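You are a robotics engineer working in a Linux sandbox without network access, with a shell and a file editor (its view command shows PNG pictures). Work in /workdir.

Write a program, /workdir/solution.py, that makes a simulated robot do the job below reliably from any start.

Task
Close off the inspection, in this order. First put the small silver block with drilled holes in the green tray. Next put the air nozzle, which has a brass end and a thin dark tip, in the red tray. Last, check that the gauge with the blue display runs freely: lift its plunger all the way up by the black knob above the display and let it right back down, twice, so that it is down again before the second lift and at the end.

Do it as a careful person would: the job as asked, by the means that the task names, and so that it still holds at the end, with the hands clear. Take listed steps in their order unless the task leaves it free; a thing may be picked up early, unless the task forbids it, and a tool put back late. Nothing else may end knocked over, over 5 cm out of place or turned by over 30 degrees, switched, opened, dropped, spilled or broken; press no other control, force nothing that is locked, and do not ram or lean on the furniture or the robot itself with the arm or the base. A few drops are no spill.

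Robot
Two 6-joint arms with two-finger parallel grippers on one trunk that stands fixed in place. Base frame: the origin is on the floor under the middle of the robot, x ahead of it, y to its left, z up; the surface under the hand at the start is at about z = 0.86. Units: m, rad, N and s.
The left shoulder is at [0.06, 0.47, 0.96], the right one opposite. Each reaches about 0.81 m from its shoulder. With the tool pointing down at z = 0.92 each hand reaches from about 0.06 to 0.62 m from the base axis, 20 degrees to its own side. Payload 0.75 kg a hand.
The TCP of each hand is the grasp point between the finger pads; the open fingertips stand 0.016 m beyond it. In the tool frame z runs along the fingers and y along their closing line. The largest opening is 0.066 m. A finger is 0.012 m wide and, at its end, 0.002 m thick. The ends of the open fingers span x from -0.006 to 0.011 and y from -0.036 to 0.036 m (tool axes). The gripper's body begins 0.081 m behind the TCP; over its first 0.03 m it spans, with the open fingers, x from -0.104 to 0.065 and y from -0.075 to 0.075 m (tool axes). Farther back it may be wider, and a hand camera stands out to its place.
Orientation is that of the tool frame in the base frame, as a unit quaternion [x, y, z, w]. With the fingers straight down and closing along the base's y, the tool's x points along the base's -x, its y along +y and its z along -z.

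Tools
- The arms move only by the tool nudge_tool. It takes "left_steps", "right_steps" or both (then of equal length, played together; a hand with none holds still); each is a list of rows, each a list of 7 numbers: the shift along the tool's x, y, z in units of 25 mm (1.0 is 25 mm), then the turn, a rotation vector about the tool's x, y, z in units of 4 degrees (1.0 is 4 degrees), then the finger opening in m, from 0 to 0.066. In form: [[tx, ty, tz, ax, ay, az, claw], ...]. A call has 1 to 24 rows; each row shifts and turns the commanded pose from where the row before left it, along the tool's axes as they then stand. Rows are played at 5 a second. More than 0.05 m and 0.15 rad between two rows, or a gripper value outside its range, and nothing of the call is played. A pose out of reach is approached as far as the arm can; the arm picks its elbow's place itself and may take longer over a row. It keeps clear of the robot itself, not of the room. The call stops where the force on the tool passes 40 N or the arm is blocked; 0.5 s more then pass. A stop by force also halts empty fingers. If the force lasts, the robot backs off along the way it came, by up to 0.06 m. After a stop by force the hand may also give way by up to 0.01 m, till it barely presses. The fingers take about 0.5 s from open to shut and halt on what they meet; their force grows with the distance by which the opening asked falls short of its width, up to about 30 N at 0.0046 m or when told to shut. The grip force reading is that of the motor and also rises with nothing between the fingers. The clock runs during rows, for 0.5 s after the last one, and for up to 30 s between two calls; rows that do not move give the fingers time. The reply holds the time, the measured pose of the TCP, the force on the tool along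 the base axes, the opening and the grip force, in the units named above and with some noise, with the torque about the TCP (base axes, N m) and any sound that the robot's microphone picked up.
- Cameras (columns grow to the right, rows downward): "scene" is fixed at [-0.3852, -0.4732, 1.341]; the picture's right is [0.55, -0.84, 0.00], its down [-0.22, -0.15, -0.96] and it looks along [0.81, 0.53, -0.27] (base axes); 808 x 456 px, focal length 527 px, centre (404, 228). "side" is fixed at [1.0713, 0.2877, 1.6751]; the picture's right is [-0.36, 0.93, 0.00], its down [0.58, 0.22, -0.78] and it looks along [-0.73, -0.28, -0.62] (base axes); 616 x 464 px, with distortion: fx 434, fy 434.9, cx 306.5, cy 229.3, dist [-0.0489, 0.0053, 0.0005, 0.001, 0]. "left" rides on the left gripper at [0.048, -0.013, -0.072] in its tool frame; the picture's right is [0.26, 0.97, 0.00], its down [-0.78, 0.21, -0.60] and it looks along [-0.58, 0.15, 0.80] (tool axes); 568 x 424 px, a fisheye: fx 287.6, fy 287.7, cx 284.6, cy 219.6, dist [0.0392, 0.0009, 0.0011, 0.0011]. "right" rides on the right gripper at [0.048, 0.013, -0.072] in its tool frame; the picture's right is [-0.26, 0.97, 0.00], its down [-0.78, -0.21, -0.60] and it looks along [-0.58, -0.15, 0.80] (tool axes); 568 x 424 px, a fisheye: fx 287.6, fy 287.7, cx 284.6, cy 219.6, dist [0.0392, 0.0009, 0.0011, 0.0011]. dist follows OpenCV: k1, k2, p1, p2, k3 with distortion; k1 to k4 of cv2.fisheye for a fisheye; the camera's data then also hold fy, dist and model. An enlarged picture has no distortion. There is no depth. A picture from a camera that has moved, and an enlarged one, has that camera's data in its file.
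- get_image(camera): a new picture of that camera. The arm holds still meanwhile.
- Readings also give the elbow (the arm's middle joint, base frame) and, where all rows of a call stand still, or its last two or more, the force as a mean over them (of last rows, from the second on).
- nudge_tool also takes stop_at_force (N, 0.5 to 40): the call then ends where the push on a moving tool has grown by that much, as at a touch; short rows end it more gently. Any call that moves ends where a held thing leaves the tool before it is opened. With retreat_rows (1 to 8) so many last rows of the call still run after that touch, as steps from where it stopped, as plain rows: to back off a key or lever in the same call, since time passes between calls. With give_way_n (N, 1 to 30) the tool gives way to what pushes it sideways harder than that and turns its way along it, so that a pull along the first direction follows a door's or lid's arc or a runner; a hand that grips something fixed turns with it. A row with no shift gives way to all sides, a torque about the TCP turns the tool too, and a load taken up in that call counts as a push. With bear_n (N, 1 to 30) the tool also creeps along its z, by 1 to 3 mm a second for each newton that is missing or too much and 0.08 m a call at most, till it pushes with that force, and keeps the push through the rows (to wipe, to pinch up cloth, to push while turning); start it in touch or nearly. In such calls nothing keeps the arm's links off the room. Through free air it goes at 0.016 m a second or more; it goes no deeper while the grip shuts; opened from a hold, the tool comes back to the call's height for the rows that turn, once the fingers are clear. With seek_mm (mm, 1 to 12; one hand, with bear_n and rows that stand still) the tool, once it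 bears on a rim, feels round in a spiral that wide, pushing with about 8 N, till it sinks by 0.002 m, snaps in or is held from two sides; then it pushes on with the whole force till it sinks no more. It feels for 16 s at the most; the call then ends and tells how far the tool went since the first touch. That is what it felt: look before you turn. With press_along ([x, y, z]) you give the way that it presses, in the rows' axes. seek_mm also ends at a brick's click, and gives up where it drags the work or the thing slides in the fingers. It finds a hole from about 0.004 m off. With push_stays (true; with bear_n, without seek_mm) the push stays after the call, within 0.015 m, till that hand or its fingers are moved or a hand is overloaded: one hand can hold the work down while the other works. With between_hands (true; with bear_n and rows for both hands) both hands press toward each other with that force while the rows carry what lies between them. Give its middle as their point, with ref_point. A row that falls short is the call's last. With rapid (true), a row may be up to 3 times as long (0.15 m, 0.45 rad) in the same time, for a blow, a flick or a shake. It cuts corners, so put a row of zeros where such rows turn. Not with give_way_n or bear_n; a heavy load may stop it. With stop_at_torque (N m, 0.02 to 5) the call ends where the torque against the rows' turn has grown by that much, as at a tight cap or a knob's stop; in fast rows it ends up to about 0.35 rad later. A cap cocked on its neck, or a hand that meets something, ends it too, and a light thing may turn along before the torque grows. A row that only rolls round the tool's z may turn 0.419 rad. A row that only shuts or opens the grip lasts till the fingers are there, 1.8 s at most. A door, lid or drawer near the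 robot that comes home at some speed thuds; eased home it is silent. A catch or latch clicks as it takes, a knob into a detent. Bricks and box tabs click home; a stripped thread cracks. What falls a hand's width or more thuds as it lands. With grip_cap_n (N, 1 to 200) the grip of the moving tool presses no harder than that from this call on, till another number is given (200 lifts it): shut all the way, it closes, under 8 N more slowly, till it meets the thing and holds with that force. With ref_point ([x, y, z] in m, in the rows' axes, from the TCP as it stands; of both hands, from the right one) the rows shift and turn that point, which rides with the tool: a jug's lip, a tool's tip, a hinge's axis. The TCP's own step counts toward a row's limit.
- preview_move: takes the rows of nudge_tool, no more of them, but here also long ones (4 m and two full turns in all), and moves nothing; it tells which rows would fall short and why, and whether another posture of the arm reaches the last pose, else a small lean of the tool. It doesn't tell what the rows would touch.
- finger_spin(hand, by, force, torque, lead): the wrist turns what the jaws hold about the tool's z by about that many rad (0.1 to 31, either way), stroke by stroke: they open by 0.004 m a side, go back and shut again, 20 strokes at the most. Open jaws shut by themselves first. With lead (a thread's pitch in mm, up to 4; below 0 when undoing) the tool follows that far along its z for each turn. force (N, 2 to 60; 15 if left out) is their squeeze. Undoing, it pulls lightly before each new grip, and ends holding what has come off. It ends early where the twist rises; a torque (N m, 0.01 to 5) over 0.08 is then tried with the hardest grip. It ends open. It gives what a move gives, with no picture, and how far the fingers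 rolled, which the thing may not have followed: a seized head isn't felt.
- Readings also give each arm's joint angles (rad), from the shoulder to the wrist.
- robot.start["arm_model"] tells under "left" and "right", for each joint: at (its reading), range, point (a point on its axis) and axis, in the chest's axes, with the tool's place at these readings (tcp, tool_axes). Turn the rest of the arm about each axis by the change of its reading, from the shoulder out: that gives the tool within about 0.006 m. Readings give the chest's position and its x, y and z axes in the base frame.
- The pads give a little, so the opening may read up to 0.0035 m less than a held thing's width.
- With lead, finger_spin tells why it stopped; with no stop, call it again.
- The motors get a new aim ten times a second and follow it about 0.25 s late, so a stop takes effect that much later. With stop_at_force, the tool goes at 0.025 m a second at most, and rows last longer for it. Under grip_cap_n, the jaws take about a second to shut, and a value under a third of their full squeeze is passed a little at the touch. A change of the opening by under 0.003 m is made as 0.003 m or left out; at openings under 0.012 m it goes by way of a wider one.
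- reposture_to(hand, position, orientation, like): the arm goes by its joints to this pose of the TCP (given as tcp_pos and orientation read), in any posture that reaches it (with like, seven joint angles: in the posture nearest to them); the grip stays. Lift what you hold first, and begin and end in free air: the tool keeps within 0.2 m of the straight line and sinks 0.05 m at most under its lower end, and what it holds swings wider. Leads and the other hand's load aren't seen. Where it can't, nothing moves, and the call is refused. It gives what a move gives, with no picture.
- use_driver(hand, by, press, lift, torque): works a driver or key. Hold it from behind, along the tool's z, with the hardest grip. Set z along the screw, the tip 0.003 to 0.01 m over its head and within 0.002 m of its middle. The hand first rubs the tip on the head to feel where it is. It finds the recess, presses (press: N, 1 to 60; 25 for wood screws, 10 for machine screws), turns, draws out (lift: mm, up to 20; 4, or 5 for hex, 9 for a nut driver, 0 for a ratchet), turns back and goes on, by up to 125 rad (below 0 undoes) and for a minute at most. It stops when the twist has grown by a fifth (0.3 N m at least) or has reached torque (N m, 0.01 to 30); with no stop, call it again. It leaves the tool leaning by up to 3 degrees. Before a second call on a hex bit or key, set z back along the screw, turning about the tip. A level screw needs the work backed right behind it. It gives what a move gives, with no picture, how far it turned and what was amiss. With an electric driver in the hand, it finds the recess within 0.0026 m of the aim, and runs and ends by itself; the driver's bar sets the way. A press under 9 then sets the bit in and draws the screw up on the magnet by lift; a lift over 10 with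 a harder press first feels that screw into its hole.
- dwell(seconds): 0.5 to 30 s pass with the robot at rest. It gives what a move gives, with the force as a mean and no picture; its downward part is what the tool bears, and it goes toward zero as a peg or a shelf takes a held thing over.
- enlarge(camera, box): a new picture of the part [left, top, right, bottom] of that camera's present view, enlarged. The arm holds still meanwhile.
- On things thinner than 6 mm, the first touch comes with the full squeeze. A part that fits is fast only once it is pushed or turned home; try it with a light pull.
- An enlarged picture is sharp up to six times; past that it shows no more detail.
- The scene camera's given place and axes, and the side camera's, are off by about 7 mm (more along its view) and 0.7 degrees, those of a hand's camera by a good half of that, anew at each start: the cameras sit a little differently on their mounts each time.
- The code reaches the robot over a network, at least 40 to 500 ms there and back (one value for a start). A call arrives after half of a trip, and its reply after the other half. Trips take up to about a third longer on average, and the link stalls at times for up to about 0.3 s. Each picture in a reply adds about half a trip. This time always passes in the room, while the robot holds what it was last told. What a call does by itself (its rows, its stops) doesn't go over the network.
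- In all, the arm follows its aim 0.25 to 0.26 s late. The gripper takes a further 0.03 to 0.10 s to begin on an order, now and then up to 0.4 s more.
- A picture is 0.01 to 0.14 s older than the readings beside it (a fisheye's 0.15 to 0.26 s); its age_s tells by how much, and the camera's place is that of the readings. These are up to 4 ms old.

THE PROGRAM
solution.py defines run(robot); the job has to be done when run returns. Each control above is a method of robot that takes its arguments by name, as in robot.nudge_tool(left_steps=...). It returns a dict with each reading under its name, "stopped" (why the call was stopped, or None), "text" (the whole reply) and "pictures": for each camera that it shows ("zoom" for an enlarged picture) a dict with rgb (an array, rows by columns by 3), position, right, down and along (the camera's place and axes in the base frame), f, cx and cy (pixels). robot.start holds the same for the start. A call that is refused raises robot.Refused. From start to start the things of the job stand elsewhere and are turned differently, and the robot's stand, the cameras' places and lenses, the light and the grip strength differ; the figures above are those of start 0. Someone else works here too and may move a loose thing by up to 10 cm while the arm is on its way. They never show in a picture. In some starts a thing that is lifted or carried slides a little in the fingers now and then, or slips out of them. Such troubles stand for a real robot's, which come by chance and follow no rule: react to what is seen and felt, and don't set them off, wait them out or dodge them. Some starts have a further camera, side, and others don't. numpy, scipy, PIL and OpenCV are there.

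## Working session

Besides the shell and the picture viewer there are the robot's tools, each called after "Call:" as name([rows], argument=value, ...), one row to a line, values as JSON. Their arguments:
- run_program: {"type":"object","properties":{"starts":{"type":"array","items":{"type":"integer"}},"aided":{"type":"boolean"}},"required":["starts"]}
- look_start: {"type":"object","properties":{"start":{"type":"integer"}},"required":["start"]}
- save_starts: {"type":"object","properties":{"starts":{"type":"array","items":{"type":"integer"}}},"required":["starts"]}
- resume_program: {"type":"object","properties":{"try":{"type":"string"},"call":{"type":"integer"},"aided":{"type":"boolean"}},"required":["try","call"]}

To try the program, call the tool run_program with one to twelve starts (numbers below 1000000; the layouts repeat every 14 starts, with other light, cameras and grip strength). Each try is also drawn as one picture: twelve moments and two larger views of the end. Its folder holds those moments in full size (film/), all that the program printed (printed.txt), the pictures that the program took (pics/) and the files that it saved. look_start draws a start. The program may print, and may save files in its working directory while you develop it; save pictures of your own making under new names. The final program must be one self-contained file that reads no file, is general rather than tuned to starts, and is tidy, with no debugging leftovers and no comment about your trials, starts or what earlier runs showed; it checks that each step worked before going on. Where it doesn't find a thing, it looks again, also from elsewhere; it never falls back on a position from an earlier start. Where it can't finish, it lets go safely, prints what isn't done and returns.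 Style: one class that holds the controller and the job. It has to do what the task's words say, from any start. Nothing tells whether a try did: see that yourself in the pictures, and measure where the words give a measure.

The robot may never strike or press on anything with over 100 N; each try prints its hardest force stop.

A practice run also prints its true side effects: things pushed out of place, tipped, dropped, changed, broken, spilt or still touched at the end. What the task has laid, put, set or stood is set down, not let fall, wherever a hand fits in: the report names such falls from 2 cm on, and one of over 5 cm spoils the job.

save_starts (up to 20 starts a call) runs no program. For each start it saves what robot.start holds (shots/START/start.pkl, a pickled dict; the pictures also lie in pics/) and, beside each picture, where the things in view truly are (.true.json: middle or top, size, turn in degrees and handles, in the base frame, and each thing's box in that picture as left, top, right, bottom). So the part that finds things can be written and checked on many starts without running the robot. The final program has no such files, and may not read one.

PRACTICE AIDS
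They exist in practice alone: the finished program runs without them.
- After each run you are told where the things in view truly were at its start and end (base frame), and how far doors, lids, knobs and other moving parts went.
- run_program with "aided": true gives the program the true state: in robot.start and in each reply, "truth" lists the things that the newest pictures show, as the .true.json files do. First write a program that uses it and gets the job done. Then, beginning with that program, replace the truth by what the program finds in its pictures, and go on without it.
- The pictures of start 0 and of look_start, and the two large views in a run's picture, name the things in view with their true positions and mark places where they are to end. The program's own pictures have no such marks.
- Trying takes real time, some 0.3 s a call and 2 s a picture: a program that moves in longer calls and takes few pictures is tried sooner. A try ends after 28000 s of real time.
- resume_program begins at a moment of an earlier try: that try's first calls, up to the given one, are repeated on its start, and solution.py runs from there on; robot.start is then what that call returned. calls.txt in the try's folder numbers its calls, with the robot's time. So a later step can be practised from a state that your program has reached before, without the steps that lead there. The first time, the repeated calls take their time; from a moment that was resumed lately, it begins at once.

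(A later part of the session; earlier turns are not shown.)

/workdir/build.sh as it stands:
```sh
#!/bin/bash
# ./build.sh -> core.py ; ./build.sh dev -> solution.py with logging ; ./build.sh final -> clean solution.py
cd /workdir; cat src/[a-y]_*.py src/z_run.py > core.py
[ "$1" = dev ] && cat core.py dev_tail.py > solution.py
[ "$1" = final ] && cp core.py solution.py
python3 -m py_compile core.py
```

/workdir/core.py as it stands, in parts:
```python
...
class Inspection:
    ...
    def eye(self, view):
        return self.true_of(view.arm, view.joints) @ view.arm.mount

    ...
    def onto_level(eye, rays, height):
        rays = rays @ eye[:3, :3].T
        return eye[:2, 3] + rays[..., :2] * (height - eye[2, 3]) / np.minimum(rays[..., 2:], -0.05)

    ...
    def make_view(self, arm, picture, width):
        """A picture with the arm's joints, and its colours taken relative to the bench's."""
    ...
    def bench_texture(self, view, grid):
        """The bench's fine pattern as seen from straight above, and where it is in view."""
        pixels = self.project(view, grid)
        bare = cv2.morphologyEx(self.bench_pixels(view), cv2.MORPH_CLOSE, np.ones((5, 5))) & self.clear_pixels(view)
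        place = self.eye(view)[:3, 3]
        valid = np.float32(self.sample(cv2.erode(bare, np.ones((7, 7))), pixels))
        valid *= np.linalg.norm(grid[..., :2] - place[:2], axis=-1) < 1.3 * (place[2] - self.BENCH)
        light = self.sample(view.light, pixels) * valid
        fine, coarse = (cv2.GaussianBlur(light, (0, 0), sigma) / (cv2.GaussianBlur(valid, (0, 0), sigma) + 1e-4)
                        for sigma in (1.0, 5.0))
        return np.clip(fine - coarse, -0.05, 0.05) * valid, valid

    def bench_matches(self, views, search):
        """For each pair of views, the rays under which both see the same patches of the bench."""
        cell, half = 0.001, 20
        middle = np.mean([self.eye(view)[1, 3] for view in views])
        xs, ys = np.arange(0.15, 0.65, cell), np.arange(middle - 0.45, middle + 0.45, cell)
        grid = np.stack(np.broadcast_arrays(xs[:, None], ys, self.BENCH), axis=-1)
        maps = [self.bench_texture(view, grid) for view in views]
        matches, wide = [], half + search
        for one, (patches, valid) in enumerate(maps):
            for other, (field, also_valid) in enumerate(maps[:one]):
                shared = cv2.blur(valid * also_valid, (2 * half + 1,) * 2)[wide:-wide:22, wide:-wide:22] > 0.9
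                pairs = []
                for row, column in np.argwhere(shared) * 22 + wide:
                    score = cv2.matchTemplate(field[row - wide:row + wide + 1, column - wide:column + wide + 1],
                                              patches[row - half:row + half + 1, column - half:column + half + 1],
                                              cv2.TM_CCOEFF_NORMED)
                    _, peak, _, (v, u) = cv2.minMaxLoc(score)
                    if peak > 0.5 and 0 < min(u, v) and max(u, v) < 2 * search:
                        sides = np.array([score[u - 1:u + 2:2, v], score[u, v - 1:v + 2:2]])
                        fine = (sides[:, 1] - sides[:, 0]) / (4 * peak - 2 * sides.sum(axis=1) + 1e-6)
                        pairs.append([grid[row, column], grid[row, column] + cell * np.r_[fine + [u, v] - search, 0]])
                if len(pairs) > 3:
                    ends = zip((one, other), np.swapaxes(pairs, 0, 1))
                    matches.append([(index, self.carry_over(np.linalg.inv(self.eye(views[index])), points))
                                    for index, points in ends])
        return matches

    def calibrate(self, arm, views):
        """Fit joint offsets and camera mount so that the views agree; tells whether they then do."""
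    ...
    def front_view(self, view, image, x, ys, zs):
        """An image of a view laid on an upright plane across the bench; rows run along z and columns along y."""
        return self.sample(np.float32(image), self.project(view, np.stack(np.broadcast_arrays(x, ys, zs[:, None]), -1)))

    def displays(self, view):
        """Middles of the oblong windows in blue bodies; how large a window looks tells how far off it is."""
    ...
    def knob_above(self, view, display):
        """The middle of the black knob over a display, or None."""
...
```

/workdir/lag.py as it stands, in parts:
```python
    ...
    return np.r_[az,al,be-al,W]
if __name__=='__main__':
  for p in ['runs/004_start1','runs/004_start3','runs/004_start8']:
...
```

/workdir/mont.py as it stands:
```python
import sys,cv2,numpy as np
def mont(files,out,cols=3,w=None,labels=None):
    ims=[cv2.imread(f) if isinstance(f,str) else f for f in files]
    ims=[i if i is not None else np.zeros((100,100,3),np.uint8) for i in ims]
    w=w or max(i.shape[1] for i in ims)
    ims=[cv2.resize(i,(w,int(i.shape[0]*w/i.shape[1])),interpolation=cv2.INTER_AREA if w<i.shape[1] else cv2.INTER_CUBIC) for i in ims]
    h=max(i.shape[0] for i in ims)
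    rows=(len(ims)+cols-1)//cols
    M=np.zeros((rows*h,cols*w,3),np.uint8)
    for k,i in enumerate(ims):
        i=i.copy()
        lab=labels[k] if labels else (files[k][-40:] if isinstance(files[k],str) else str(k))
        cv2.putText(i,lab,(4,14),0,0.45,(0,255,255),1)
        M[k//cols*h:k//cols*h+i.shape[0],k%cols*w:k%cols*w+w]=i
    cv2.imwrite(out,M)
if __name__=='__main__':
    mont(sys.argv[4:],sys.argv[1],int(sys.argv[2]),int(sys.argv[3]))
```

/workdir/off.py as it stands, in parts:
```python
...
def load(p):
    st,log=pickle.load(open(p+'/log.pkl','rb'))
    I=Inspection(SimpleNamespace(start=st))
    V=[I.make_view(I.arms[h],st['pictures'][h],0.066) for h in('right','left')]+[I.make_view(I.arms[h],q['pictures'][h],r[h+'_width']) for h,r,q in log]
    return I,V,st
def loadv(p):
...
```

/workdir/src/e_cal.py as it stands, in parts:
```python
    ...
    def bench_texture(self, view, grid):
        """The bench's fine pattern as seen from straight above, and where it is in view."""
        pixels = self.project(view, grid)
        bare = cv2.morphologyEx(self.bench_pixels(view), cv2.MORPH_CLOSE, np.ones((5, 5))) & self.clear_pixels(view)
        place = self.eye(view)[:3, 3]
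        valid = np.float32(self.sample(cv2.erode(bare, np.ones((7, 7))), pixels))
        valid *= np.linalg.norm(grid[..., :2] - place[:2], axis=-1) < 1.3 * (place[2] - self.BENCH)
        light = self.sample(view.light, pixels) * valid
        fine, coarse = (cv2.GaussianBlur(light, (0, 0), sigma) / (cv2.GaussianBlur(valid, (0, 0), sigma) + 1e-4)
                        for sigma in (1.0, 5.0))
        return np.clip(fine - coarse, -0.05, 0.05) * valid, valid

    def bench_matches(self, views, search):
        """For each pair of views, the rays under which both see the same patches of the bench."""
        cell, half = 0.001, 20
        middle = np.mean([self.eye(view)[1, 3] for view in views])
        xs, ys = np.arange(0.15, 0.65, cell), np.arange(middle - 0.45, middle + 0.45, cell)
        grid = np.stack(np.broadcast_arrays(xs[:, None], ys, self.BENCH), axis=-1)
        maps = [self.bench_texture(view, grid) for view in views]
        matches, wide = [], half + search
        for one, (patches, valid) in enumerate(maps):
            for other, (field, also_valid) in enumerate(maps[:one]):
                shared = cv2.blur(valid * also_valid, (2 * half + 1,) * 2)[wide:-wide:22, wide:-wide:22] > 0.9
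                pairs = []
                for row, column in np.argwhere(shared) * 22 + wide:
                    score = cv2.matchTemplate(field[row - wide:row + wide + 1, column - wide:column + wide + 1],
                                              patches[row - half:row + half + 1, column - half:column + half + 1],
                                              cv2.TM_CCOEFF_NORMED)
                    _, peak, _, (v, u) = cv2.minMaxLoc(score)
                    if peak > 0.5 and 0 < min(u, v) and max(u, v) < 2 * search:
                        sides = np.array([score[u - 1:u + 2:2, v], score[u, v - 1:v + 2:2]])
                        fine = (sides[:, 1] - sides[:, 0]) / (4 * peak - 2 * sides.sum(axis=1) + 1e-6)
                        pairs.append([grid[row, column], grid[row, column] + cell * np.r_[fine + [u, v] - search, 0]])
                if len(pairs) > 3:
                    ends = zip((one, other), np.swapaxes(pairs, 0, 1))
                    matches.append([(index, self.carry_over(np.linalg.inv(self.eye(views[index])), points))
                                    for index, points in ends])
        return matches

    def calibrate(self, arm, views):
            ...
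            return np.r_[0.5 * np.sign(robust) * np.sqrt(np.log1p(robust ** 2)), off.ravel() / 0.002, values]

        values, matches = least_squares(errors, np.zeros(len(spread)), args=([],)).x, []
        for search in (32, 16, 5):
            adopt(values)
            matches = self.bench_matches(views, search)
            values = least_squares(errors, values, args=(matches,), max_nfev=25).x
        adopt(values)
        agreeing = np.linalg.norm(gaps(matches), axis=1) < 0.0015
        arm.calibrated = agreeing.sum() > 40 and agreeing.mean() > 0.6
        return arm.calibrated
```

```bash
cd /workdir && cat src/i_pick.py src/j_gauge.py src/z_run.py
```

```text
    # ------------------------------------------------------------------ picking and placing

    def raised(self, pose, by):
        return self.frame(pose[:3, 3] + by * UP, pose[:3, :3])

    def hold_pose(self, arm, places, station, flips, most_lean):
        """The most upright tool pose in reach that grips a thing so far along its length at one of these places."""
        for lean in np.arange(0, most_lean, 0.035):
            poses = []
            for place in places:
                point = self.carry_over(self.standing_at(place), [station, 0, 0])
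                tilt = Rotation.from_rotvec(lean * np.cross(self.level(self.azimuth(arm, point)), UP)).as_matrix()
                for flip in flips:
                    axes = tilt @ self.tool(point, place[2] + flip)[:3, :3]
                    pose = self.frame(point - axes @ [self.PAD, 0, self.TIP], axes)
                    if self.reaches(arm, self.raised(pose, self.HOVER)):
                        turn = self.swing_and_twist(arm, pose) - self.swing_and_twist(arm, self.true_pose(arm))
                        poses.append((abs(turn[3]) + 0.6 * abs(self.joints_of(arm, pose)[5]), pose))
            if poses:
                return min(poses, key=lambda pair: pair[0])[1]
        return None

    def pick_pose(self, arm, thing):
        return self.hold_pose(arm, [thing.place], thing.grip_at, (0, np.pi), 0.3)

    def put_pose(self, arm, places):
        return self.hold_pose(arm, places, arm.station, (arm.flip,), 0.3)

    def diagonals(self, thing, tray):
        """The places at which the thing lies along a diagonal of the tray."""
        turns = tray.place[2] + np.array([0.74, -0.74, np.pi + 0.74, np.pi - 0.74])
        return [np.r_[tray.place[:2] + thing.bias * self.level(turn)[:2], turn] for turn in turns]

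    def home_in(self, arm, thing, aim, least_shown):
        """Hover over the pose that aim gives, till a close look at the thing leaves that pose as it is."""
        pose = aim()
        for _ in range(5):
            if pose is None:
                break
            self.hover(arm, pose)
            if arm.held and not self.holds(arm, arm.held):
                break
            view = self.look(arm)
            if arm.held:
                self.see_held(arm, view)
            if not self.spot(view, thing, least_shown):
                break
            before, pose = pose, aim()
            if pose is not None and np.linalg.norm(pose[:3, 3] - before[:3, 3]) < 0.012 and \
                    pose[:3, 0] @ before[:3, 0] > 0.98:
                return pose
        return None

    def see_held(self, arm, view):
        """Note how far along the held thing the fingers are, and blank it out of the view."""
        thing, to_camera = arm.held, np.linalg.inv(arm.mount)
        colour, corners = next(iter(thing.parts.items()))
        along = np.arange(-0.07, 0.07, 0.001)
        line = np.stack(np.broadcast_arrays(self.PAD - np.cos(arm.flip) * along, [[-0.002], [0.0], [0.002]],
                                            self.TIP - corners[0, 2]), axis=-1)
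        votes = 2 * self.sample(self.shade(view, colour), self.pixels(view.lens, self.carry_over(to_camera, line))) - 1
        stations = thing.grip_at + np.arange(-0.025, 0.0255, 0.001)
        cover = [votes[:, (along + station > corners[:, 0].min()) & (along + station < corners[:, 0].max())].mean()
                 - 3 * abs(station - arm.station) for station in stations]
        if max(cover) > 0.4:
            arm.station = stations[np.argmax(cover)]
        for x in np.linspace(-0.75, 0.75, 9) * thing.length:
            box = self.prism([(0.1 * thing.length, thing.width / 2 + 0.004)], [0.0, self.TIP]) + [x, 0, 0]
            outline = self.pixels(view.lens, self.carry_over(to_camera, box))
            cv2.fillConvexPoly(view.clear, cv2.convexHull(np.int32(outline)), 0)

    def hover(self, arm, pose):
        """Cross over to above a pose; the arm sags as it draws in, so allow for that first."""
        now, goal = self.true_pose(arm)[:3, 3], self.raised(pose, self.HOVER)
        way, out = (goal[:3, 3] - now)[:2], (now - arm.shoulder)[:2]
        if np.linalg.norm(way) > 0.012:
            sag = 0.003 if way @ out > 0.2 * np.linalg.norm(way) * np.linalg.norm(out) else self.SAG * np.linalg.norm(out)
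            self.shift(arm, (self.read_pose(arm)[2, 3] + sag - arm.aim[2]) * UP)
        self.move(arm, goal, within=0.008)

    def touch_down(self, arm, pose):
        """Lower the hand toward a pose till it rests on something; tells how much higher that is."""
        gap, lost = self.true_pose(arm)[2, 3] - pose[2, 3], 0.0
        while gap > -0.01 and lost < 0.03:
            stride = np.clip(gap - 0.005, 0.003, 0.009)
            ran = self.step(arm, self.raised(pose, gap - stride), pace=0.005)
            before, gap = gap, self.true_pose(arm)[2, 3] - pose[2, 3]
            lost = lost + stride - (before - gap) if before - gap < stride / 3 else 0.0
            if not ran or lost and (gap < 0.004 or self.reply[arm.name + "_force"][2] > 14):
                break
        self.shift(arm, 0.005 * UP)
        return gap

    def lift_off(self, arm):
        self.move(arm, self.raised(self.true_pose(arm), self.HOVER), within=0.006, pace=0.012, tries=3)

    def holds(self, arm, thing):
        return thing.width - 0.006 < self.width(arm) < thing.width + 0.006

    def pick(self, arm, thing):
        """Take the thing up; tells whether the hand has it."""
        pose = self.home_in(arm, thing, lambda: self.pick_pose(arm, thing), 0.6)
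        if pose is None:
            return False
        arm.opening = thing.width + 0.02
        if self.touch_down(arm, pose) < 0.008:
            self.grip(arm, 0.0)
        if self.holds(arm, thing):
            arm.held, arm.station = thing, thing.grip_at
            arm.flip = 0.0 if pose[:3, 0] @ self.level(thing.place[2]) < 0 else np.pi
        else:
            self.grip(arm, thing.width + 0.02)
        self.lift_off(arm)
        return arm.held is not None

    def set_down(self, arm, pose, floor):
        """Lower what the hand holds at a pose and let it go; of a thing that has slipped out, note where."""
        thing = arm.held
        if self.holds(arm, thing):
            self.hover(arm, pose)
        if self.holds(arm, thing):
            self.touch_down(arm, self.raised(pose, floor))
            self.grip(arm, thing.width + 0.01)
            self.lift_off(arm)
        thing.place, arm.held = np.r_[self.true_pose(arm)[:2, 3], thing.place[2]], None

    def free_place(self, arm, thing):
        """A place for the thing on bare bench that both arms reach."""
        cell, view = 0.002, self.view_of(arm, (0.3, 0.0))
        origin, (bare,) = self.top_view(view, [self.bench_pixels(view) & view.clear], (0.3, 0.0), (0.36, 0.4), cell)
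        bare = cv2.morphologyEx(np.uint8(bare > 0.5), cv2.MORPH_CLOSE, np.ones((3, 3)))
        spine = np.linspace(-0.5, 0.5, 7)[:, None] * thing.length
        self.spot(view, thing, 0.8)
        ends = (thing.place[:2] + spine[[0, -1]] * self.level(thing.place[2])[:2] - origin) / cell
        room = cell * cv2.distanceTransform(cv2.line(bare, *map(tuple, np.int32(ends)), 1, 16), cv2.DIST_L2, 5)

        def merit(place):
            along = self.level(place[2])[:2]
            grip = place[:2] + thing.grip_at * along
            reach = max(np.linalg.norm(grip - each.shoulder[:2]) for each in self.arms.values())
            return min(self.sample(room, (place[:2] + spine * along - origin) / cell).min(), 0.62 - reach, 0.07)

        return max((np.array([x, y, turn]) for x in np.arange(0.22, 0.4, 0.01) for y in np.arange(-0.09, 0.1, 0.01)
                    for turn in np.arange(0, 2 * np.pi, np.pi / 4)), key=merit)

    def deliver(self, thing, tray):
        """Bring the thing into the tray; where no arm reaches both, by way of a place that both arms reach."""
        arm = self.arms["right"]
        self.take_over(arm)
        for each in (thing, tray):
            if each.place is None:
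                self.search(arm, each)
        for _ in range(8):
            takers = [each for each in self.arms.values() if self.pick_pose(each, thing) is not None]
            givers = [each for each in takers
                      if self.hold_pose(each, self.diagonals(thing, tray), thing.grip_at, (0, np.pi), 0.11) is not None]
            if not takers:
                raise RuntimeError(f"the {thing.name} is out of reach")
            if arm not in (givers or takers):
                arm = (givers or takers)[0]
                self.take_over(arm)
                self.search(arm, tray)
                self.search(arm, thing)
            between = None if givers else self.free_place(arm, thing)
            if self.pick(arm, thing):
                pose, origin = None, thing.place
                if givers:
                    pose = self.home_in(arm, tray, lambda: self.put_pose(arm, self.diagonals(thing, tray)), 0.15)
                if pose is None:
                    self.set_down(arm, self.put_pose(arm, [origin if givers else between]), 0.0)
                else:
                    self.set_down(arm, pose, self.FLOOR)
            arm.opening = self.OPEN
            view = self.search(arm, thing)
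            if givers and not self.spot(view, tray, 0.5):
                self.search(arm, tray)
            if self.lies_in(thing, tray):
                return
        raise RuntimeError(f"the {thing.name} could not be brought there")

    # ------------------------------------------------------------------ the gauge

    def knob_pose(self, arm, knob):
        """The flattest tool pose that holds the knob by its sides with the wrist still bent, and can lift it."""
        for pitch in np.radians([66, 63, 60, 57, 54, 51, 48]):
            pose = self.tool(knob, self.azimuth(arm, knob), pitch)
            pose[:3, 3] += 0.001 * UP - pose[:3, :3] @ [self.PAD, 0, 0.005]
            if self.joints_for(arm, pose)[4] > 0.27 and self.reaches(arm, self.raised(pose, 0.05)):
                return pose
        raise RuntimeError("the gauge is out of reach")

    def find_gauge(self, arm):
        """The middle of the gauge's display, roughly."""
        for x, pitch in ((0.42, 0.8), (0.34, 0.6)):
            for y in (-0.3, -0.2, -0.42, -0.1):
                self.move(arm, self.tool([x, y, 1.12], self.azimuth(arm, (x, y)) / 2, pitch), within=0.04)
                for display in self.displays(self.look(arm)):
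                    if self.BENCH + 0.05 < display[2] < self.BENCH + 0.3 and display[0] < 0.85:
                        return display
        raise RuntimeError("the gauge is nowhere to be seen")

    def face_gauge(self, arm, display):
        """Stand close before the gauge and see where its display and its knob are."""
        for distance in (0.07, 0.05, 0.085, 0.1, 0.07):
            heading = self.azimuth(arm, display)
            self.move(arm, self.tool(display + 0.06 * UP - distance * self.level(heading), heading, 0.87), 0.012, 0.02)
            view = self.look(arm)
            for seen in self.displays(view):
                if np.linalg.norm(seen - display) < 0.08:
                    knob, moved, display = self.knob_above(view, seen), np.linalg.norm(seen - display), seen
                    if knob is not None and moved < 0.015:
                        return display, knob
        raise RuntimeError("the gauge's knob is not to be seen")

    def run_to_stop(self, arm, way):
        """Move the knob straight up (1) or down (-1) till it goes no farther; tells how far it went."""
        begin, went, lost = self.read_pose(arm)[2, 3], 0.0, 0.0
        for _ in range(24):
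            side = np.multiply(self.reply[arm.name + "_force"], [1, 1, 0])
            give = side * np.clip(1 - 24 / max(np.linalg.norm(side), 1), 0, 0.2) * 0.0002
            ran = self.shift(arm, way * 0.006 * UP + give, 3)
            before, went = went, way * (self.read_pose(arm)[2, 3] - begin)
            lost = -0.01 if not ran else 0.0 if went - before > 0.002 else lost + 0.006 - (went - before)
            if self.width(arm) < 0.012 or lost > (0.008 if went > 0.015 else 0.025):
                break
        return went

    def stroke(self, arm, knob, lift):
        """Take the knob, lift it if asked, run it down and let it go; tells how far it rose."""
        pose, rise = self.knob_pose(arm, knob), 0.0
        arm.opening = 0.05
        for back in (0.06, 0.03, 0.012, 0.0):
            self.step(arm, self.frame(pose[:3, 3] - back * pose[:3, 2], pose[:3, :3]), pace=0.01)
        self.grip(arm, 0.0)
        if lift and 0.014 < self.width(arm) < 0.025:
            rise = self.run_to_stop(arm, 1)
        if 0.012 < self.width(arm) < 0.025:
            self.run_to_stop(arm, -1)
        self.grip(arm, self.OPEN)
        self.step(arm, self.frame(self.true_pose(arm)[:3, 3] - 0.05 * pose[:3, 2] + 0.01 * UP, pose[:3, :3]), pace=0.015)
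        return rise

    def check_gauge(self):
        arm = self.arms["right"]
        self.take_over(arm)
        display, knob = self.face_gauge(arm, self.find_gauge(arm))
        rest, lifts, down = knob[2] - display[2], 0, True
        for _ in range(6):
            lifts += self.stroke(arm, knob, down) > 0.034
            display, knob = self.face_gauge(arm, display)
            down = knob[2] - display[2] < rest + 0.004
            if down and lifts == 2:
                return
        raise RuntimeError("the plunger does not run all the way up and down")

    # ------------------------------------------------------------------ the job

    def withdraw(self, arm):
        """Bring the empty hand up and back to where it started."""
        now = self.true_pose(arm)
        if np.linalg.norm(now[:3, 3] - arm.home[:3, 3]) > 0.06:
            if now[2, 3] < self.BENCH + 0.1:
                self.step(arm, self.raised(now, 0.05))
            self.move(arm, arm.home, tries=1)

    def work(self):
        steps = {"block into the green tray": lambda: self.deliver(self.block, self.green_tray),
                 "nozzle into the red tray": lambda: self.deliver(self.nozzle, self.red_tray),
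                 "gauge's plunger up and down twice": self.check_gauge}
        try:
            for name in list(steps):
                steps[name]()
                del steps[name]
            print("The inspection is closed off.")
        except (RuntimeError, self.robot.Refused) as trouble:
            print(f"Stopped: {trouble}. Not done: {', '.join(steps)}.")
        for arm in self.arms.values():
            self.withdraw(arm)


def run(robot):
    Inspection(robot).work()
```

```bash
cd /workdir && cat off.py && cat vw.py && cat show.py && ls runs && python3 show.py runs/008_start9 | tail -30
```

```text
import pickle,numpy as np,cv2,time,glob,sys
from types import SimpleNamespace
from scipy.spatial.transform import Rotation as Ro
from core import Inspection
np.set_printoptions(precision=1,suppress=True,linewidth=200)
def load(p):
    st,log=pickle.load(open(p+'/log.pkl','rb'))
    I=Inspection(SimpleNamespace(start=st))
    V=[I.make_view(I.arms[h],st['pictures'][h],0.066) for h in('right','left')]+[I.make_view(I.arms[h],q['pictures'][h],r[h+'_width']) for h,r,q in log]
    return I,V,st
def loadv(p):
    st,L=pickle.load(open(p+'/views.pkl','rb'))
    I=Inspection(SimpleNamespace(start=st))
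    def view(k):
        h,pic,w,off,rise,mount,truth=L[k];a=I.arms[h];a.offsets,a.rise,a.mount=off,rise,mount
        v=I.make_view(a,pic,w);v.truth=truth;return v
    view.n=len(L)
    return I,view,st
from off import *
from mont import mont
# vw.py run cols w k...
I,view,st=loadv(sys.argv[1])
ks=[int(k) for k in sys.argv[4:]]
mont([view(k).lens['rgb'][...,::-1].copy() for k in ks],'v/a.png',int(sys.argv[2]),int(sys.argv[3]),[str(k) for k in ks])
import sys,re
# compact view of dev.txt: show.py run [t0 t1]
L=open(sys.argv[1]+'/dev.txt').read().splitlines()
t0,t1=(float(sys.argv[2]),float(sys.argv[3])) if len(sys.argv)>3 else (0,1e9)
for l in L:
    if not t0<=float(l[:6])<=t1:continue
    m=re.match(r'\s*(\S+)\s+send (\w) (\d+) op (\S+) p \[(.*?)\] w (\S+) F \[(.*?)\](.*)',l)
    if m:
        if len(sys.argv)<=3 and 'stop' not in m[8]:continue
        p=[round(float(x)*1000) for x in m[5].split(',')];F=[round(float(x)) for x in m[7].split(',')]
        print(m[1],m[2],'n'+m[3],*p,'w%.0f'%(float(m[6])*1000),'F',*F,m[8].strip()[:30])
    elif 'look' in l or re.search(r'>(touch|see_held|lies|home|run_to)',l):continue
    else:print(re.sub(r'(\.\d{3})\d+',r'\1',l.strip()).replace(', ',' '))
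002_start0
003_start0
003_start14
003_start28
004_start1
004_start12
004_start21
004_start3
004_start5
004_start8
005_start0
006_start0
007_start1
007_start2
007_start3
007_start4
007_start5
007_start6
008_start28
008_start7
008_start8
008_start9
51.2 <see_held None -0.001 0.0 [0.353 -0.337 0.924] {'name': 'drilled aluminium block' 'centre': [0.354 -0.34 0.915] 'size': [0.064 0.022 0.012] 'yaw': -114.0 'tilt': 1 'foot_top_z': [0.908 0.921]}
51.2  spot 6 green tray True [0.351 -0.339 0.426] truth [0.353 -0.341 0.875] -2.72 0
51.2 <home_in [0.352 -0.337 0.876]
51.2 >set_down right
62.7 <touch_down 0.000
67.5 <set_down None
67.5 >search right block
70.5  spot 7 block True [0.350 -0.338 1.16] truth [0.352 -0.341 0.87] -1.99 0
70.5 <search
70.5  spot 7 green tray True [0.350 -0.339 0.418] truth [0.353 -0.341 0.875] -2.72 0
70.5 <lies_in True
70.5 <deliver None
70.5 >deliver nozzle red tray
70.5 >free_place right nozzle
75.3  spot 8 nozzle True [0.378 -0.167 3.972] truth [0.38 -0.169 0.867] -2.34 3
75.3 <free_place [0.33 -0.05 5.497]
75.3 >pick right nozzle
80.5  spot 9 nozzle True [0.378 -0.167 3.964] truth [0.38 -0.169 0.867] -2.34 3
80.5 <home_in [0.395 -0.149 0.876]
92.1 <touch_down 0.000
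96.7 <pick True
96.7 >set_down right
111.6 <touch_down 0.001
117.2 <set_down None
117.2 >search right nozzle
121.3  spot 10 nozzle True [0.328 -0.053 5.494] truth [0.331 -0.054 0.867] -0.8 32
121.3 <search
121.3 <lies_in False
146.8 calib left False [0.1 -0.7 0.4 3.3 2.5 -1.8] rise 0.001 mount [-0.004 0.002 0.006]
170.7 calib left False [0.2 -1.0 0.5 3.2 2.5 -1.7] rise 0.003 mount [-0.005 0.002 0.006]
```

```bash
cd /workdir && cat > t8.py <<'EOF'
from off import *
import core
def survey(run,name):
    st,L=pickle.load(open(run+'/views.pkl','rb'))
    I=Inspection(SimpleNamespace(start=st))
    arm=I.arms[name]
    idx=[k for k,l in enumerate(L) if l[0]==name][:5]
    if not idx: return None
    V=[I.make_view(arm,st['pictures'][name],.066)]+[I.make_view(arm,L[k][1],L[k][2]) for k in idx]
    return I,arm,V
if __name__=='__main__':
  for run in sorted(glob.glob('runs/00[6-9]*')):
    for name in('right','left'):
        s=survey(run,name)
        if s is None: continue
        I,arm,V=s
        rec=[]
        bm=I.bench_matches
        def f(views,search):
            m=bm(views,search);rec.append(m);return m
        I.bench_matches=f
        t=time.time();ok=I.calibrate(arm,V);t=time.time()-t
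        eyes=[I.eye(v) for v in V]
        g=np.concatenate([np.subtract(*(I.onto_level(eyes[i],r,I.BENCH) for i,r in p)) for p in rec[-1]]+[np.zeros((0,2))])
        g=np.linalg.norm(g,axis=1)
        print(run,name,ok,[sum(len(p[0][1]) for p in m) for m in rec],'pairs',len(rec[-1]),'agree',(g<.0015).sum(),'med %.2f'%(np.median(g)*1000),'t %.1f'%t,np.degrees(arm.offsets))
EOF
python3 t8.py
```

```text
runs/006_start0 right True [127, 221, 205] pairs 15 agree 126 med 1.23 t 3.0 [-0.  -0.3 -0.5 -3.2 -1.6 -4.7]
runs/006_start0 left True [1102, 1284, 1232] pairs 15 agree 1065 med 0.66 t 3.3 [ 0.1 -0.3  0.4  2.2  1.4  2.3]
runs/007_start1 right True [1259, 1311, 1282] pairs 15 agree 1119 med 0.59 t 3.4 [ 0.   0.2 -0.3  1.2 -1.1  1.4]
runs/007_start1 left True [1295, 1315, 1328] pairs 15 agree 1162 med 0.59 t 3.3 [ 0.  -0.2 -0.1  2.   0.4  2.4]
runs/007_start2 right True [1060, 1160, 1066] pairs 15 agree 910 med 0.62 t 3.1 [ 0.  -0.1  0.4  0.6 -0.8 -2.9]
runs/007_start2 left True [676, 738, 687] pairs 15 agree 564 med 0.67 t 3.5 [-0.1  0.3 -0.3  1.1  0.5  2.5]
runs/007_start3 right True [448, 457, 408] pairs 15 agree 279 med 1.03 t 3.2 [ 0.  -0.5 -0.4  0.5 -0.8 -0.2]
runs/007_start4 right True [926, 1093, 1101] pairs 15 agree 862 med 0.85 t 3.2 [ 0.1 -0.2 -0.7 -1.4  0.5 -3.1]
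runs/007_start5 right True [507, 594, 548] pairs 15 agree 425 med 0.82 t 3.2 [-0.  -0.1 -0.1  0.8  0.5 -5.1]
runs/007_start6 right True [712, 886, 851] pairs 15 agree 652 med 0.92 t 2.9 [ 0.1 -0.2 -0.1 -4.4 -0.8  4.6]
runs/007_start6 left True [965, 949, 982] pairs 15 agree 795 med 0.85 t 2.9 [-0.1 -0.7  0.5  1.3 -1.   0.5]
runs/008_start28 right True [314, 498, 481] pairs 15 agree 352 med 0.91 t 2.9 [-0.  -0.4 -0.6 -3.2 -1.9 -4.5]
runs/008_start28 left True [605, 698, 612] pairs 15 agree 466 med 0.89 t 3.2 [ 0.1 -0.5  0.5  2.4  1.5  2.1]
runs/008_start7 right True [1335, 1348, 1332] pairs 15 agree 1178 med 0.64 t 3.5 [-0.  -0.1 -0.2  0.1  0.3 -1.5]
runs/008_start7 left True [667, 843, 856] pairs 15 agree 689 med 0.77 t 3.2 [-0.1  0.1  0.2 -3.5  1.1 -2.9]
runs/008_start8 right True [439, 446, 430] pairs 15 agree 337 med 0.73 t 2.9 [-0.  -0.1  0.2 -0.2 -1.3  0.3]
runs/008_start8 left True [1228, 1226, 1190] pairs 15 agree 1063 med 0.52 t 3.1 [-0.   0.2 -0.8  0.5  0.1 -1.2]
runs/008_start9 right True [974, 998, 954] pairs 15 agree 800 med 0.70 t 2.9 [ 0.   0.  -0.8  0.8 -0.9 -0. ]
runs/008_start9 left False [163, 170, 176] pairs 12 agree 81 med 1.64 t 3.2 [ 0.1 -0.7  0.4  3.3  2.5 -1.8]
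```

```bash
cd /workdir && cat > t9.py <<'EOF'
from t8 import *
from mont import mont
ims=[]
for run,name in(('runs/008_start9','left'),('runs/008_start9','right')):
    I,arm,V=survey(run,name)
    I.calibrate(arm,V)
    cell=.001
    middle=np.mean([I.eye(v)[1,3] for v in V])
    xs,ys=np.arange(.15,.65,cell),np.arange(middle-.25,middle+.25,cell)
    grid=np.stack(np.broadcast_arrays(xs[:,None],ys,I.BENCH),-1)
    for k in(1,3,4):
        t,val=I.bench_texture(V[k],grid)
        ims.append(cv2.cvtColor(np.uint8(np.clip(128+t*4000,0,255)),cv2.COLOR_GRAY2BGR))
mont(ims,'v/a.png',3,500,['']*6)
EOF
python3 t9.py
```

```text
(no output)
```

View /workdir/v/a.png

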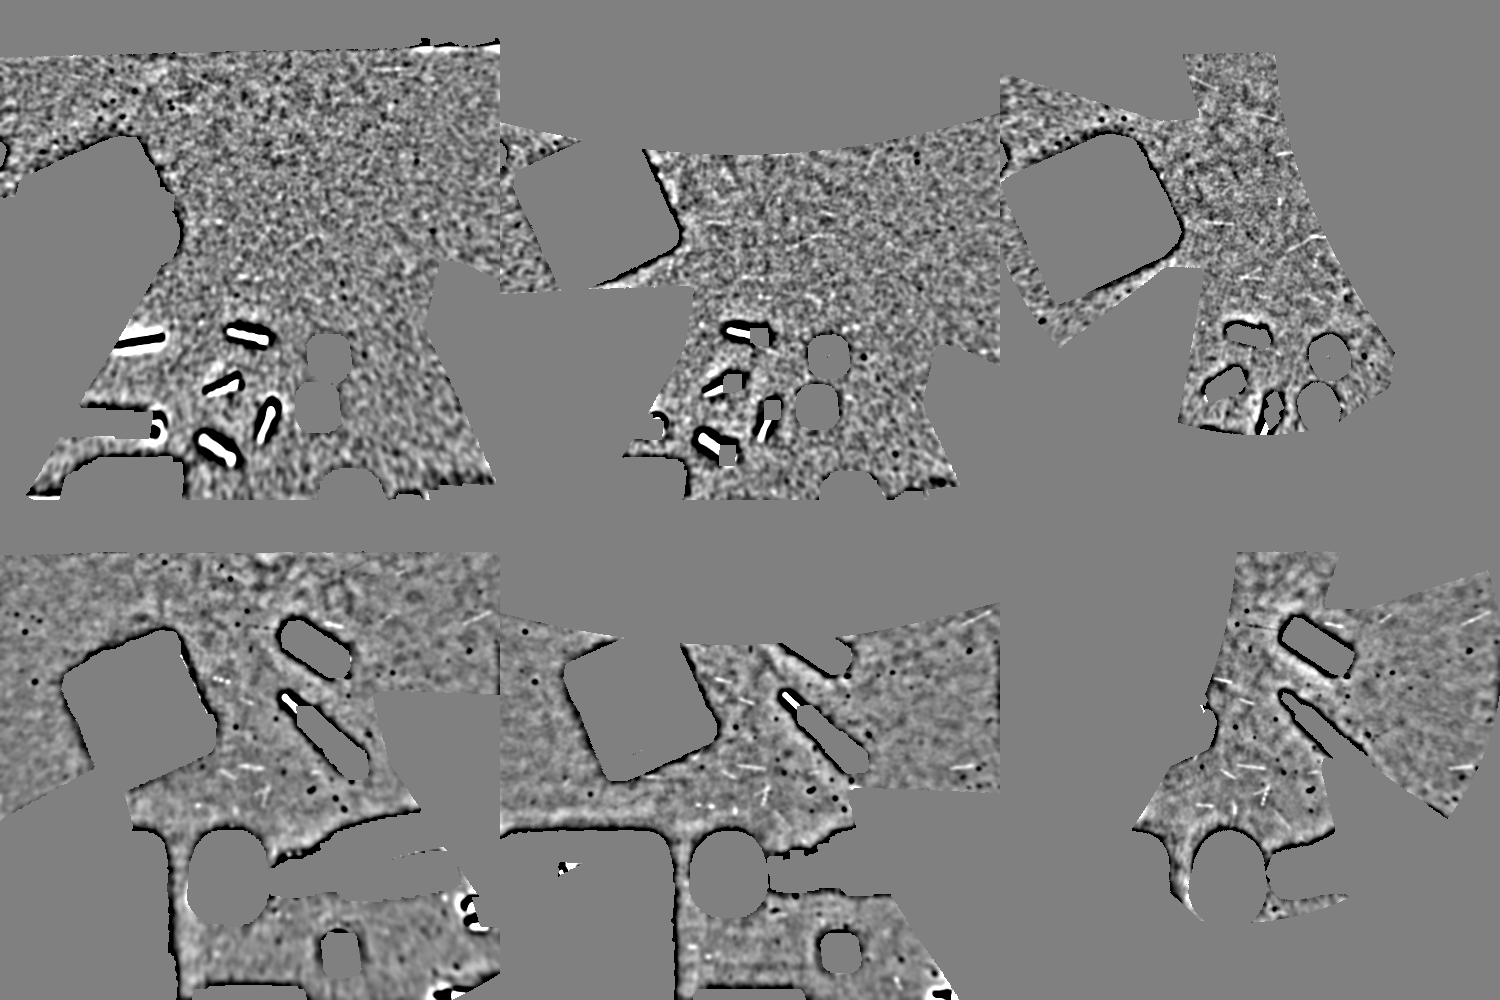

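```bash
cd /workdir && cat > t10.py <<'EOF'
from t8 import *
import inspect,textwrap,core
def patched(name,subs):
    s=textwrap.dedent(inspect.getsource(getattr(core.Inspection,name)))
    for a,b in subs:
        assert a in s,(name,a); s=s.replace(a,b)
    ns=dict(vars(core));exec(s,ns);return ns[name]
orig={n:getattr(core.Inspection,n) for n in('bench_texture','bench_matches')}
cases=[('runs/008_start9','left'),('runs/006_start0','right'),('runs/007_start3','right'),('runs/008_start28','right'),('runs/007_start1','right')]
variants=[((1.,5.),.05,.5,20),((1.6,6.),.03,.5,20),((1.6,6.),.015,.45,24),((2.2,9.),.02,.55,24),((1.3,5.),.02,.35,24),((1.6,12.),.02,.5,24)]
for sig,clip,thr,half in variants:
    for n,f in orig.items(): setattr(core.Inspection,n,f)
    a=patched('bench_texture',[('(1.0, 5.0)',str(sig)),('-0.05, 0.05',f'{-clip},{clip}')])
    b=patched('bench_matches',[('peak > 0.5',f'peak > {thr}'),('0.001, 20',f'0.001, {half}')])
    core.Inspection.bench_texture=a;core.Inspection.bench_matches=b
    print(sig,clip,thr,half)
    for run,name in cases:
        I,arm,V=survey(run,name)
        rec=[];bm=I.bench_matches
        def f(views,search):
            m=bm(views,search);rec.append(m);return m
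        I.bench_matches=f
        ok=I.calibrate(arm,V)
        eyes=[I.eye(v) for v in V]
        g=np.concatenate([np.subtract(*(I.onto_level(eyes[i],r,I.BENCH) for i,r in p)) for p in rec[-1]]+[np.zeros((0,2))])
        g=np.linalg.norm(g,axis=1)
        print('  ',run[5:],name,ok,[sum(len(p[0][1]) for p in m) for m in rec],'agree',(g<.0015).sum(),'med %.2f'%(np.median(g)*1000),np.degrees(arm.offsets),np.r_[arm.rise,(np.linalg.inv(arm.given_mount)@arm.mount)[:3,3]]*1000)
EOF
python3 t10.py
```

```text
(1.0, 5.0) 0.05 0.5 20
   008_start9 left False [163, 170, 176] agree 81 med 1.64 [ 0.1 -0.7  0.4  3.3  2.5 -1.8] [1.7 0.8 0.6 8.2]
   006_start0 right True [127, 221, 205] agree 126 med 1.23 [-0.  -0.3 -0.5 -3.2 -1.6 -4.7] [ 1.9 -0.3 -0.9 -6.5]
   007_start3 right True [448, 457, 408] agree 279 med 1.03 [ 0.  -0.5 -0.4  0.5 -0.8 -0.2] [ 4.3 -1.6  3.7  6.3]
   008_start28 right True [314, 498, 481] agree 352 med 0.91 [-0.  -0.4 -0.6 -3.2 -1.9 -4.5] [ 4.5 -0.1  0.7 -2.9]
   007_start1 right True [1259, 1311, 1282] agree 1119 med 0.59 [ 0.   0.2 -0.3  1.2 -1.1  1.4] [ 1.7  0.6 -4.  -0.7]
(1.6, 6.0) 0.03 0.5 20
   008_start9 left False [409, 408, 402] agree 202 med 1.49 [ 0.1 -0.8  0.6  3.4  2.7 -1.8] [2.  0.8 0.4 8.2]
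   006_start0 right False [243, 372, 332] agree 198 med 1.30 [-0.  -0.2 -0.5 -3.1 -1.6 -4.8] [ 1.3 -0.3 -0.9 -6.5]
   007_start3 right True [651, 659, 609] agree 381 med 1.19 [ 0.1 -0.5 -0.5  0.6 -0.8 -0.2] [ 4.9 -1.5  3.8  6.4]
   008_start28 right True [475, 688, 628] agree 392 med 1.19 [-0.1 -0.4 -0.7 -3.3 -2.  -4.4] [ 5.7 -0.   0.8 -2.8]
   007_start1 right True [1326, 1379, 1328] agree 1083 med 0.76 [ 0.1  0.2 -0.3  1.2 -1.1  1.4] [ 1.4  0.6 -4.1 -0.7]
(1.6, 6.0) 0.015 0.45 24
   008_start9 left False [392, 441, 406] agree 228 med 1.34 [-0.  -0.7  0.6  3.4  2.7 -1.8] [1.4 0.7 0.3 8.2]
   006_start0 right False [176, 294, 293] agree 168 med 1.32 [ 0.  -0.2 -0.5 -3.1 -1.7 -4.8] [ 1.6 -0.2 -0.9 -6.6]
   007_start3 right True [614, 627, 590] agree 383 med 1.17 [ 0.1 -0.4 -0.5  0.6 -0.9 -0.2] [ 4.5 -1.5  3.7  6.4]
   008_start28 right True [450, 576, 593] agree 373 med 1.15 [ 0.  -0.4 -0.8 -3.2 -2.  -4.4] [ 6.  -0.   0.8 -2.9]
   007_start1 right True [1236, 1317, 1297] agree 1099 med 0.65 [-0.   0.2 -0.3  1.2 -1.1  1.4] [ 1.5  0.6 -4.  -0.7]
(2.2, 9.0) 0.02 0.55 24
   008_start9 left False [542, 582, 557] agree 264 med 1.55 [ 0.1 -0.9  0.7  3.4  2.8 -1.9] [1.9 0.8 0.3 8.2]
   006_start0 right False [294, 456, 405] agree 214 med 1.43 [-0.1 -0.5 -0.4 -3.1 -1.7 -4.9] [ 2.7 -0.1 -0.9 -6.7]
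   007_start3 right False [709, 729, 651] agree 333 med 1.47 [ 0.1 -0.5 -0.5  0.6 -0.8 -0.2] [ 4.4 -1.5  3.8  6.5]
   008_start28 right False [515, 662, 658] agree 354 med 1.37 [ 0.  -0.4 -0.8 -3.2 -2.  -4.5] [ 6.  -0.   0.9 -2.8]
   007_start1 right True [1158, 1207, 1179] agree 884 med 0.98 [-0.2  0.2 -0.3  1.2 -1.   1.4] [ 1.3  0.5 -4.1 -0.6]
(1.3, 5.0) 0.02 0.35 24
   008_start9 left False [579, 589, 550] agree 301 med 1.33 [ 0.  -0.7  0.6  3.4  2.7 -1.9] [1.9 0.7 0.4 8.3]
   006_start0 right False [282, 406, 387] agree 221 med 1.29 [-0.  -0.2 -0.5 -3.2 -1.6 -4.7] [ 1.4 -0.3 -0.9 -6.7]
   007_start3 right True [769, 780, 748] agree 510 med 1.08 [ 0.1 -0.4 -0.5  0.6 -0.9 -0.2] [ 4.8 -1.4  3.8  6.3]
   008_start28 right True [536, 702, 700] agree 480 med 1.09 [ 0.  -0.4 -0.8 -3.2 -2.1 -4.5] [ 6.3  0.1  0.8 -2.9]
   007_start1 right True [1330, 1411, 1378] agree 1202 med 0.55 [ 0.   0.2 -0.3  1.2 -1.1  1.4] [ 1.6  0.7 -4.  -0.7]
(1.6, 12.0) 0.02 0.5 24
   008_start9 left False [698, 746, 673] agree 304 med 1.65 [ 0.1 -0.9  0.7  3.5  2.8 -2. ] [2.1 0.8 0.4 8.2]
   006_start0 right False [395, 548, 490] agree 235 med 1.54 [-0.1 -0.4 -0.6 -3.1 -1.8 -4.9] [ 3.5 -0.1 -0.8 -6.8]
   007_start3 right False [842, 845, 738] agree 347 med 1.57 [ 0.1 -0.5 -0.4  0.6 -0.8 -0.2] [ 4.6 -1.4  3.8  6.4]
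   008_start28 right False [582, 776, 710] agree 371 med 1.41 [ 0.  -0.4 -0.8 -3.2 -2.1 -4.4] [ 6.3 -0.   0.8 -2.9]
   007_start1 right True [1246, 1266, 1219] agree 853 med 1.02 [-0.2  0.3 -0.3  1.2 -1.   1.4] [ 1.   0.5 -4.1 -0.7]
```

```bash
cd /workdir && python3 - <<'EOF'
import re
p='src/e_cal.py';s=open(p).read()
s=s.replace("for sigma in (1.0, 5.0))","for sigma in (1.2, 5.0))").replace("-0.05, 0.05)","-0.02, 0.02)").replace("cell, half = 0.001, 20","cell, half = 0.001, 24").replace("peak > 0.5 and","peak > 0.38 and")
s=s.replace("axis=1) < 0.0015\n","axis=1) < 0.003\n").replace("agreeing.sum() > 40 and agreeing.mean() > 0.6","agreeing.sum() > 30 and agreeing.mean() > 0.55")
open(p,'w').write(s)
EOF
./build.sh
cat > t11.py <<'EOF'
from off import *
from mont import mont
ims=[];lab=[]
for run in sorted(glob.glob('runs/00[6-9]*')):
    I,view,st=loadv(run)
    L=open(run+'/dev.txt').read().splitlines()
    ks=[int(L[i-1].split()[-1]) for i,l in enumerate(L) if l[6:].startswith('  gauge') and 'look' in L[i-1]]
    for k in ks[:2]:
        v=view(k)
        for d in I.displays(v):
            cell,x=.0005,d[0]+I.KNOB_BEHIND
            ys,zs=d[1]+np.arange(-.04,.04,cell),d[2]+np.arange(-.02,.11,cell)
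            im=I.front_view(v,v.lens['rgb'],x,ys,zs)[::-1,:,::-1]
            li=I.front_view(v,v.light,x,ys,zs)
            c=int((.0455+.02)/cell)
            kn=li[c-12:c+12,80-12:80+12]
            k_=I.knob_above(v,d)
            print(run[5:],k,'knob light',np.percentile(kn,[10,50,90]).round(2).tolist(),'sides',np.percentile(np.r_[li[c-12:c+12,30:50].ravel(),li[c-12:c+12,110:130].ravel()],[10,50,90]).round(2).tolist(),'body',np.median(li[70:85,50:110]).round(2),None if k_ is None else ((k_-d)*1000).round(1))
            if k==ks[0]:ims.append(np.uint8(im));lab.append(run[9:])
mont(ims,'v/a.png',6,240,lab)
EOF
python3 t11.py
```

```text
006_start0 23 knob light [-1.48, -1.37, -0.97] sides [-0.34, 0.06, 0.37] body -0.23 [13.  -0.4 45.9]
006_start0 24 knob light [-1.59, -1.44, -0.98] sides [-0.28, 0.12, 0.47] body -0.29 [13.  -0.4 46. ]
007_start1 23 knob light [-1.4, -1.32, -0.98] sides [-0.36, 0.12, 0.52] body -0.14 None
007_start1 24 knob light [-1.55, -1.46, -1.09] sides [-0.42, -0.05, 0.47] body -0.26 [13.   0.5 45.8]
007_start2 22 knob light [-1.37, -1.3, -1.12] sides [-0.27, 0.23, 0.57] body -0.18 [13.   0.5 45.1]
007_start2 23 knob light [-1.49, -1.43, -1.24] sides [-0.13, 0.14, 0.51] body -0.29 [13.   0.5 45.5]
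007_start3 15 knob light [-1.35, -1.29, -0.91] sides [-0.08, 0.27, 0.62] body -0.12 None
007_start3 16 knob light [-1.44, -1.37, -0.93] sides [-0.06, 0.23, 0.58] body -0.21 [13.  0. 45.]
007_start4 12 knob light [-1.5, -1.43, -1.04] sides [-0.47, 0.11, 0.52] body -0.26 [13.  -0.1 45. ]
007_start4 13 knob light [-1.52, -1.46, -1.03] sides [-0.26, 0.11, 0.52] body -0.31 [13.   0.  45.5]
007_start5 12 knob light [-1.39, -1.31, -0.94] sides [0.35, 0.43, 0.47] body -0.25 [13.   0.1 45. ]
007_start5 16 knob light [-1.44, -1.36, -0.95] sides [0.33, 0.42, 0.46] body -0.28 [13.   0.2 45.5]
007_start6 22 knob light [-1.35, -1.29, -0.87] sides [-0.26, 0.22, 0.57] body -0.16 None
007_start6 23 knob light [-1.56, -1.45, -1.01] sides [-0.41, -0.05, 0.49] body -0.28 [13.  -0.1 45.8]
008_start28 29 knob light [-1.35, -1.26, -0.77] sides [-0.29, 0.16, 0.58] body -0.15 None
008_start28 30 knob light [-1.5, -1.41, -0.94] sides [-0.37, -0.01, 0.53] body -0.24 [13.  -0.3 45.5]
008_start7 22 knob light [-1.34, -1.28, -0.87] sides [-0.25, 0.15, 0.54] body -0.13 None
008_start7 23 knob light [-1.46, -1.4, -1.0] sides [-0.39, -0.03, 0.47] body -0.26 [13.   0.3 45.8]
008_start8 20 knob light [-1.46, -1.37, -0.92] sides [-0.39, -0.14, 0.27] body -0.23 None
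008_start8 21 knob light [-1.54, -1.43, -1.01] sides [-0.49, -0.14, 0.46] body -0.29 [13.   0.3 45.7]
```

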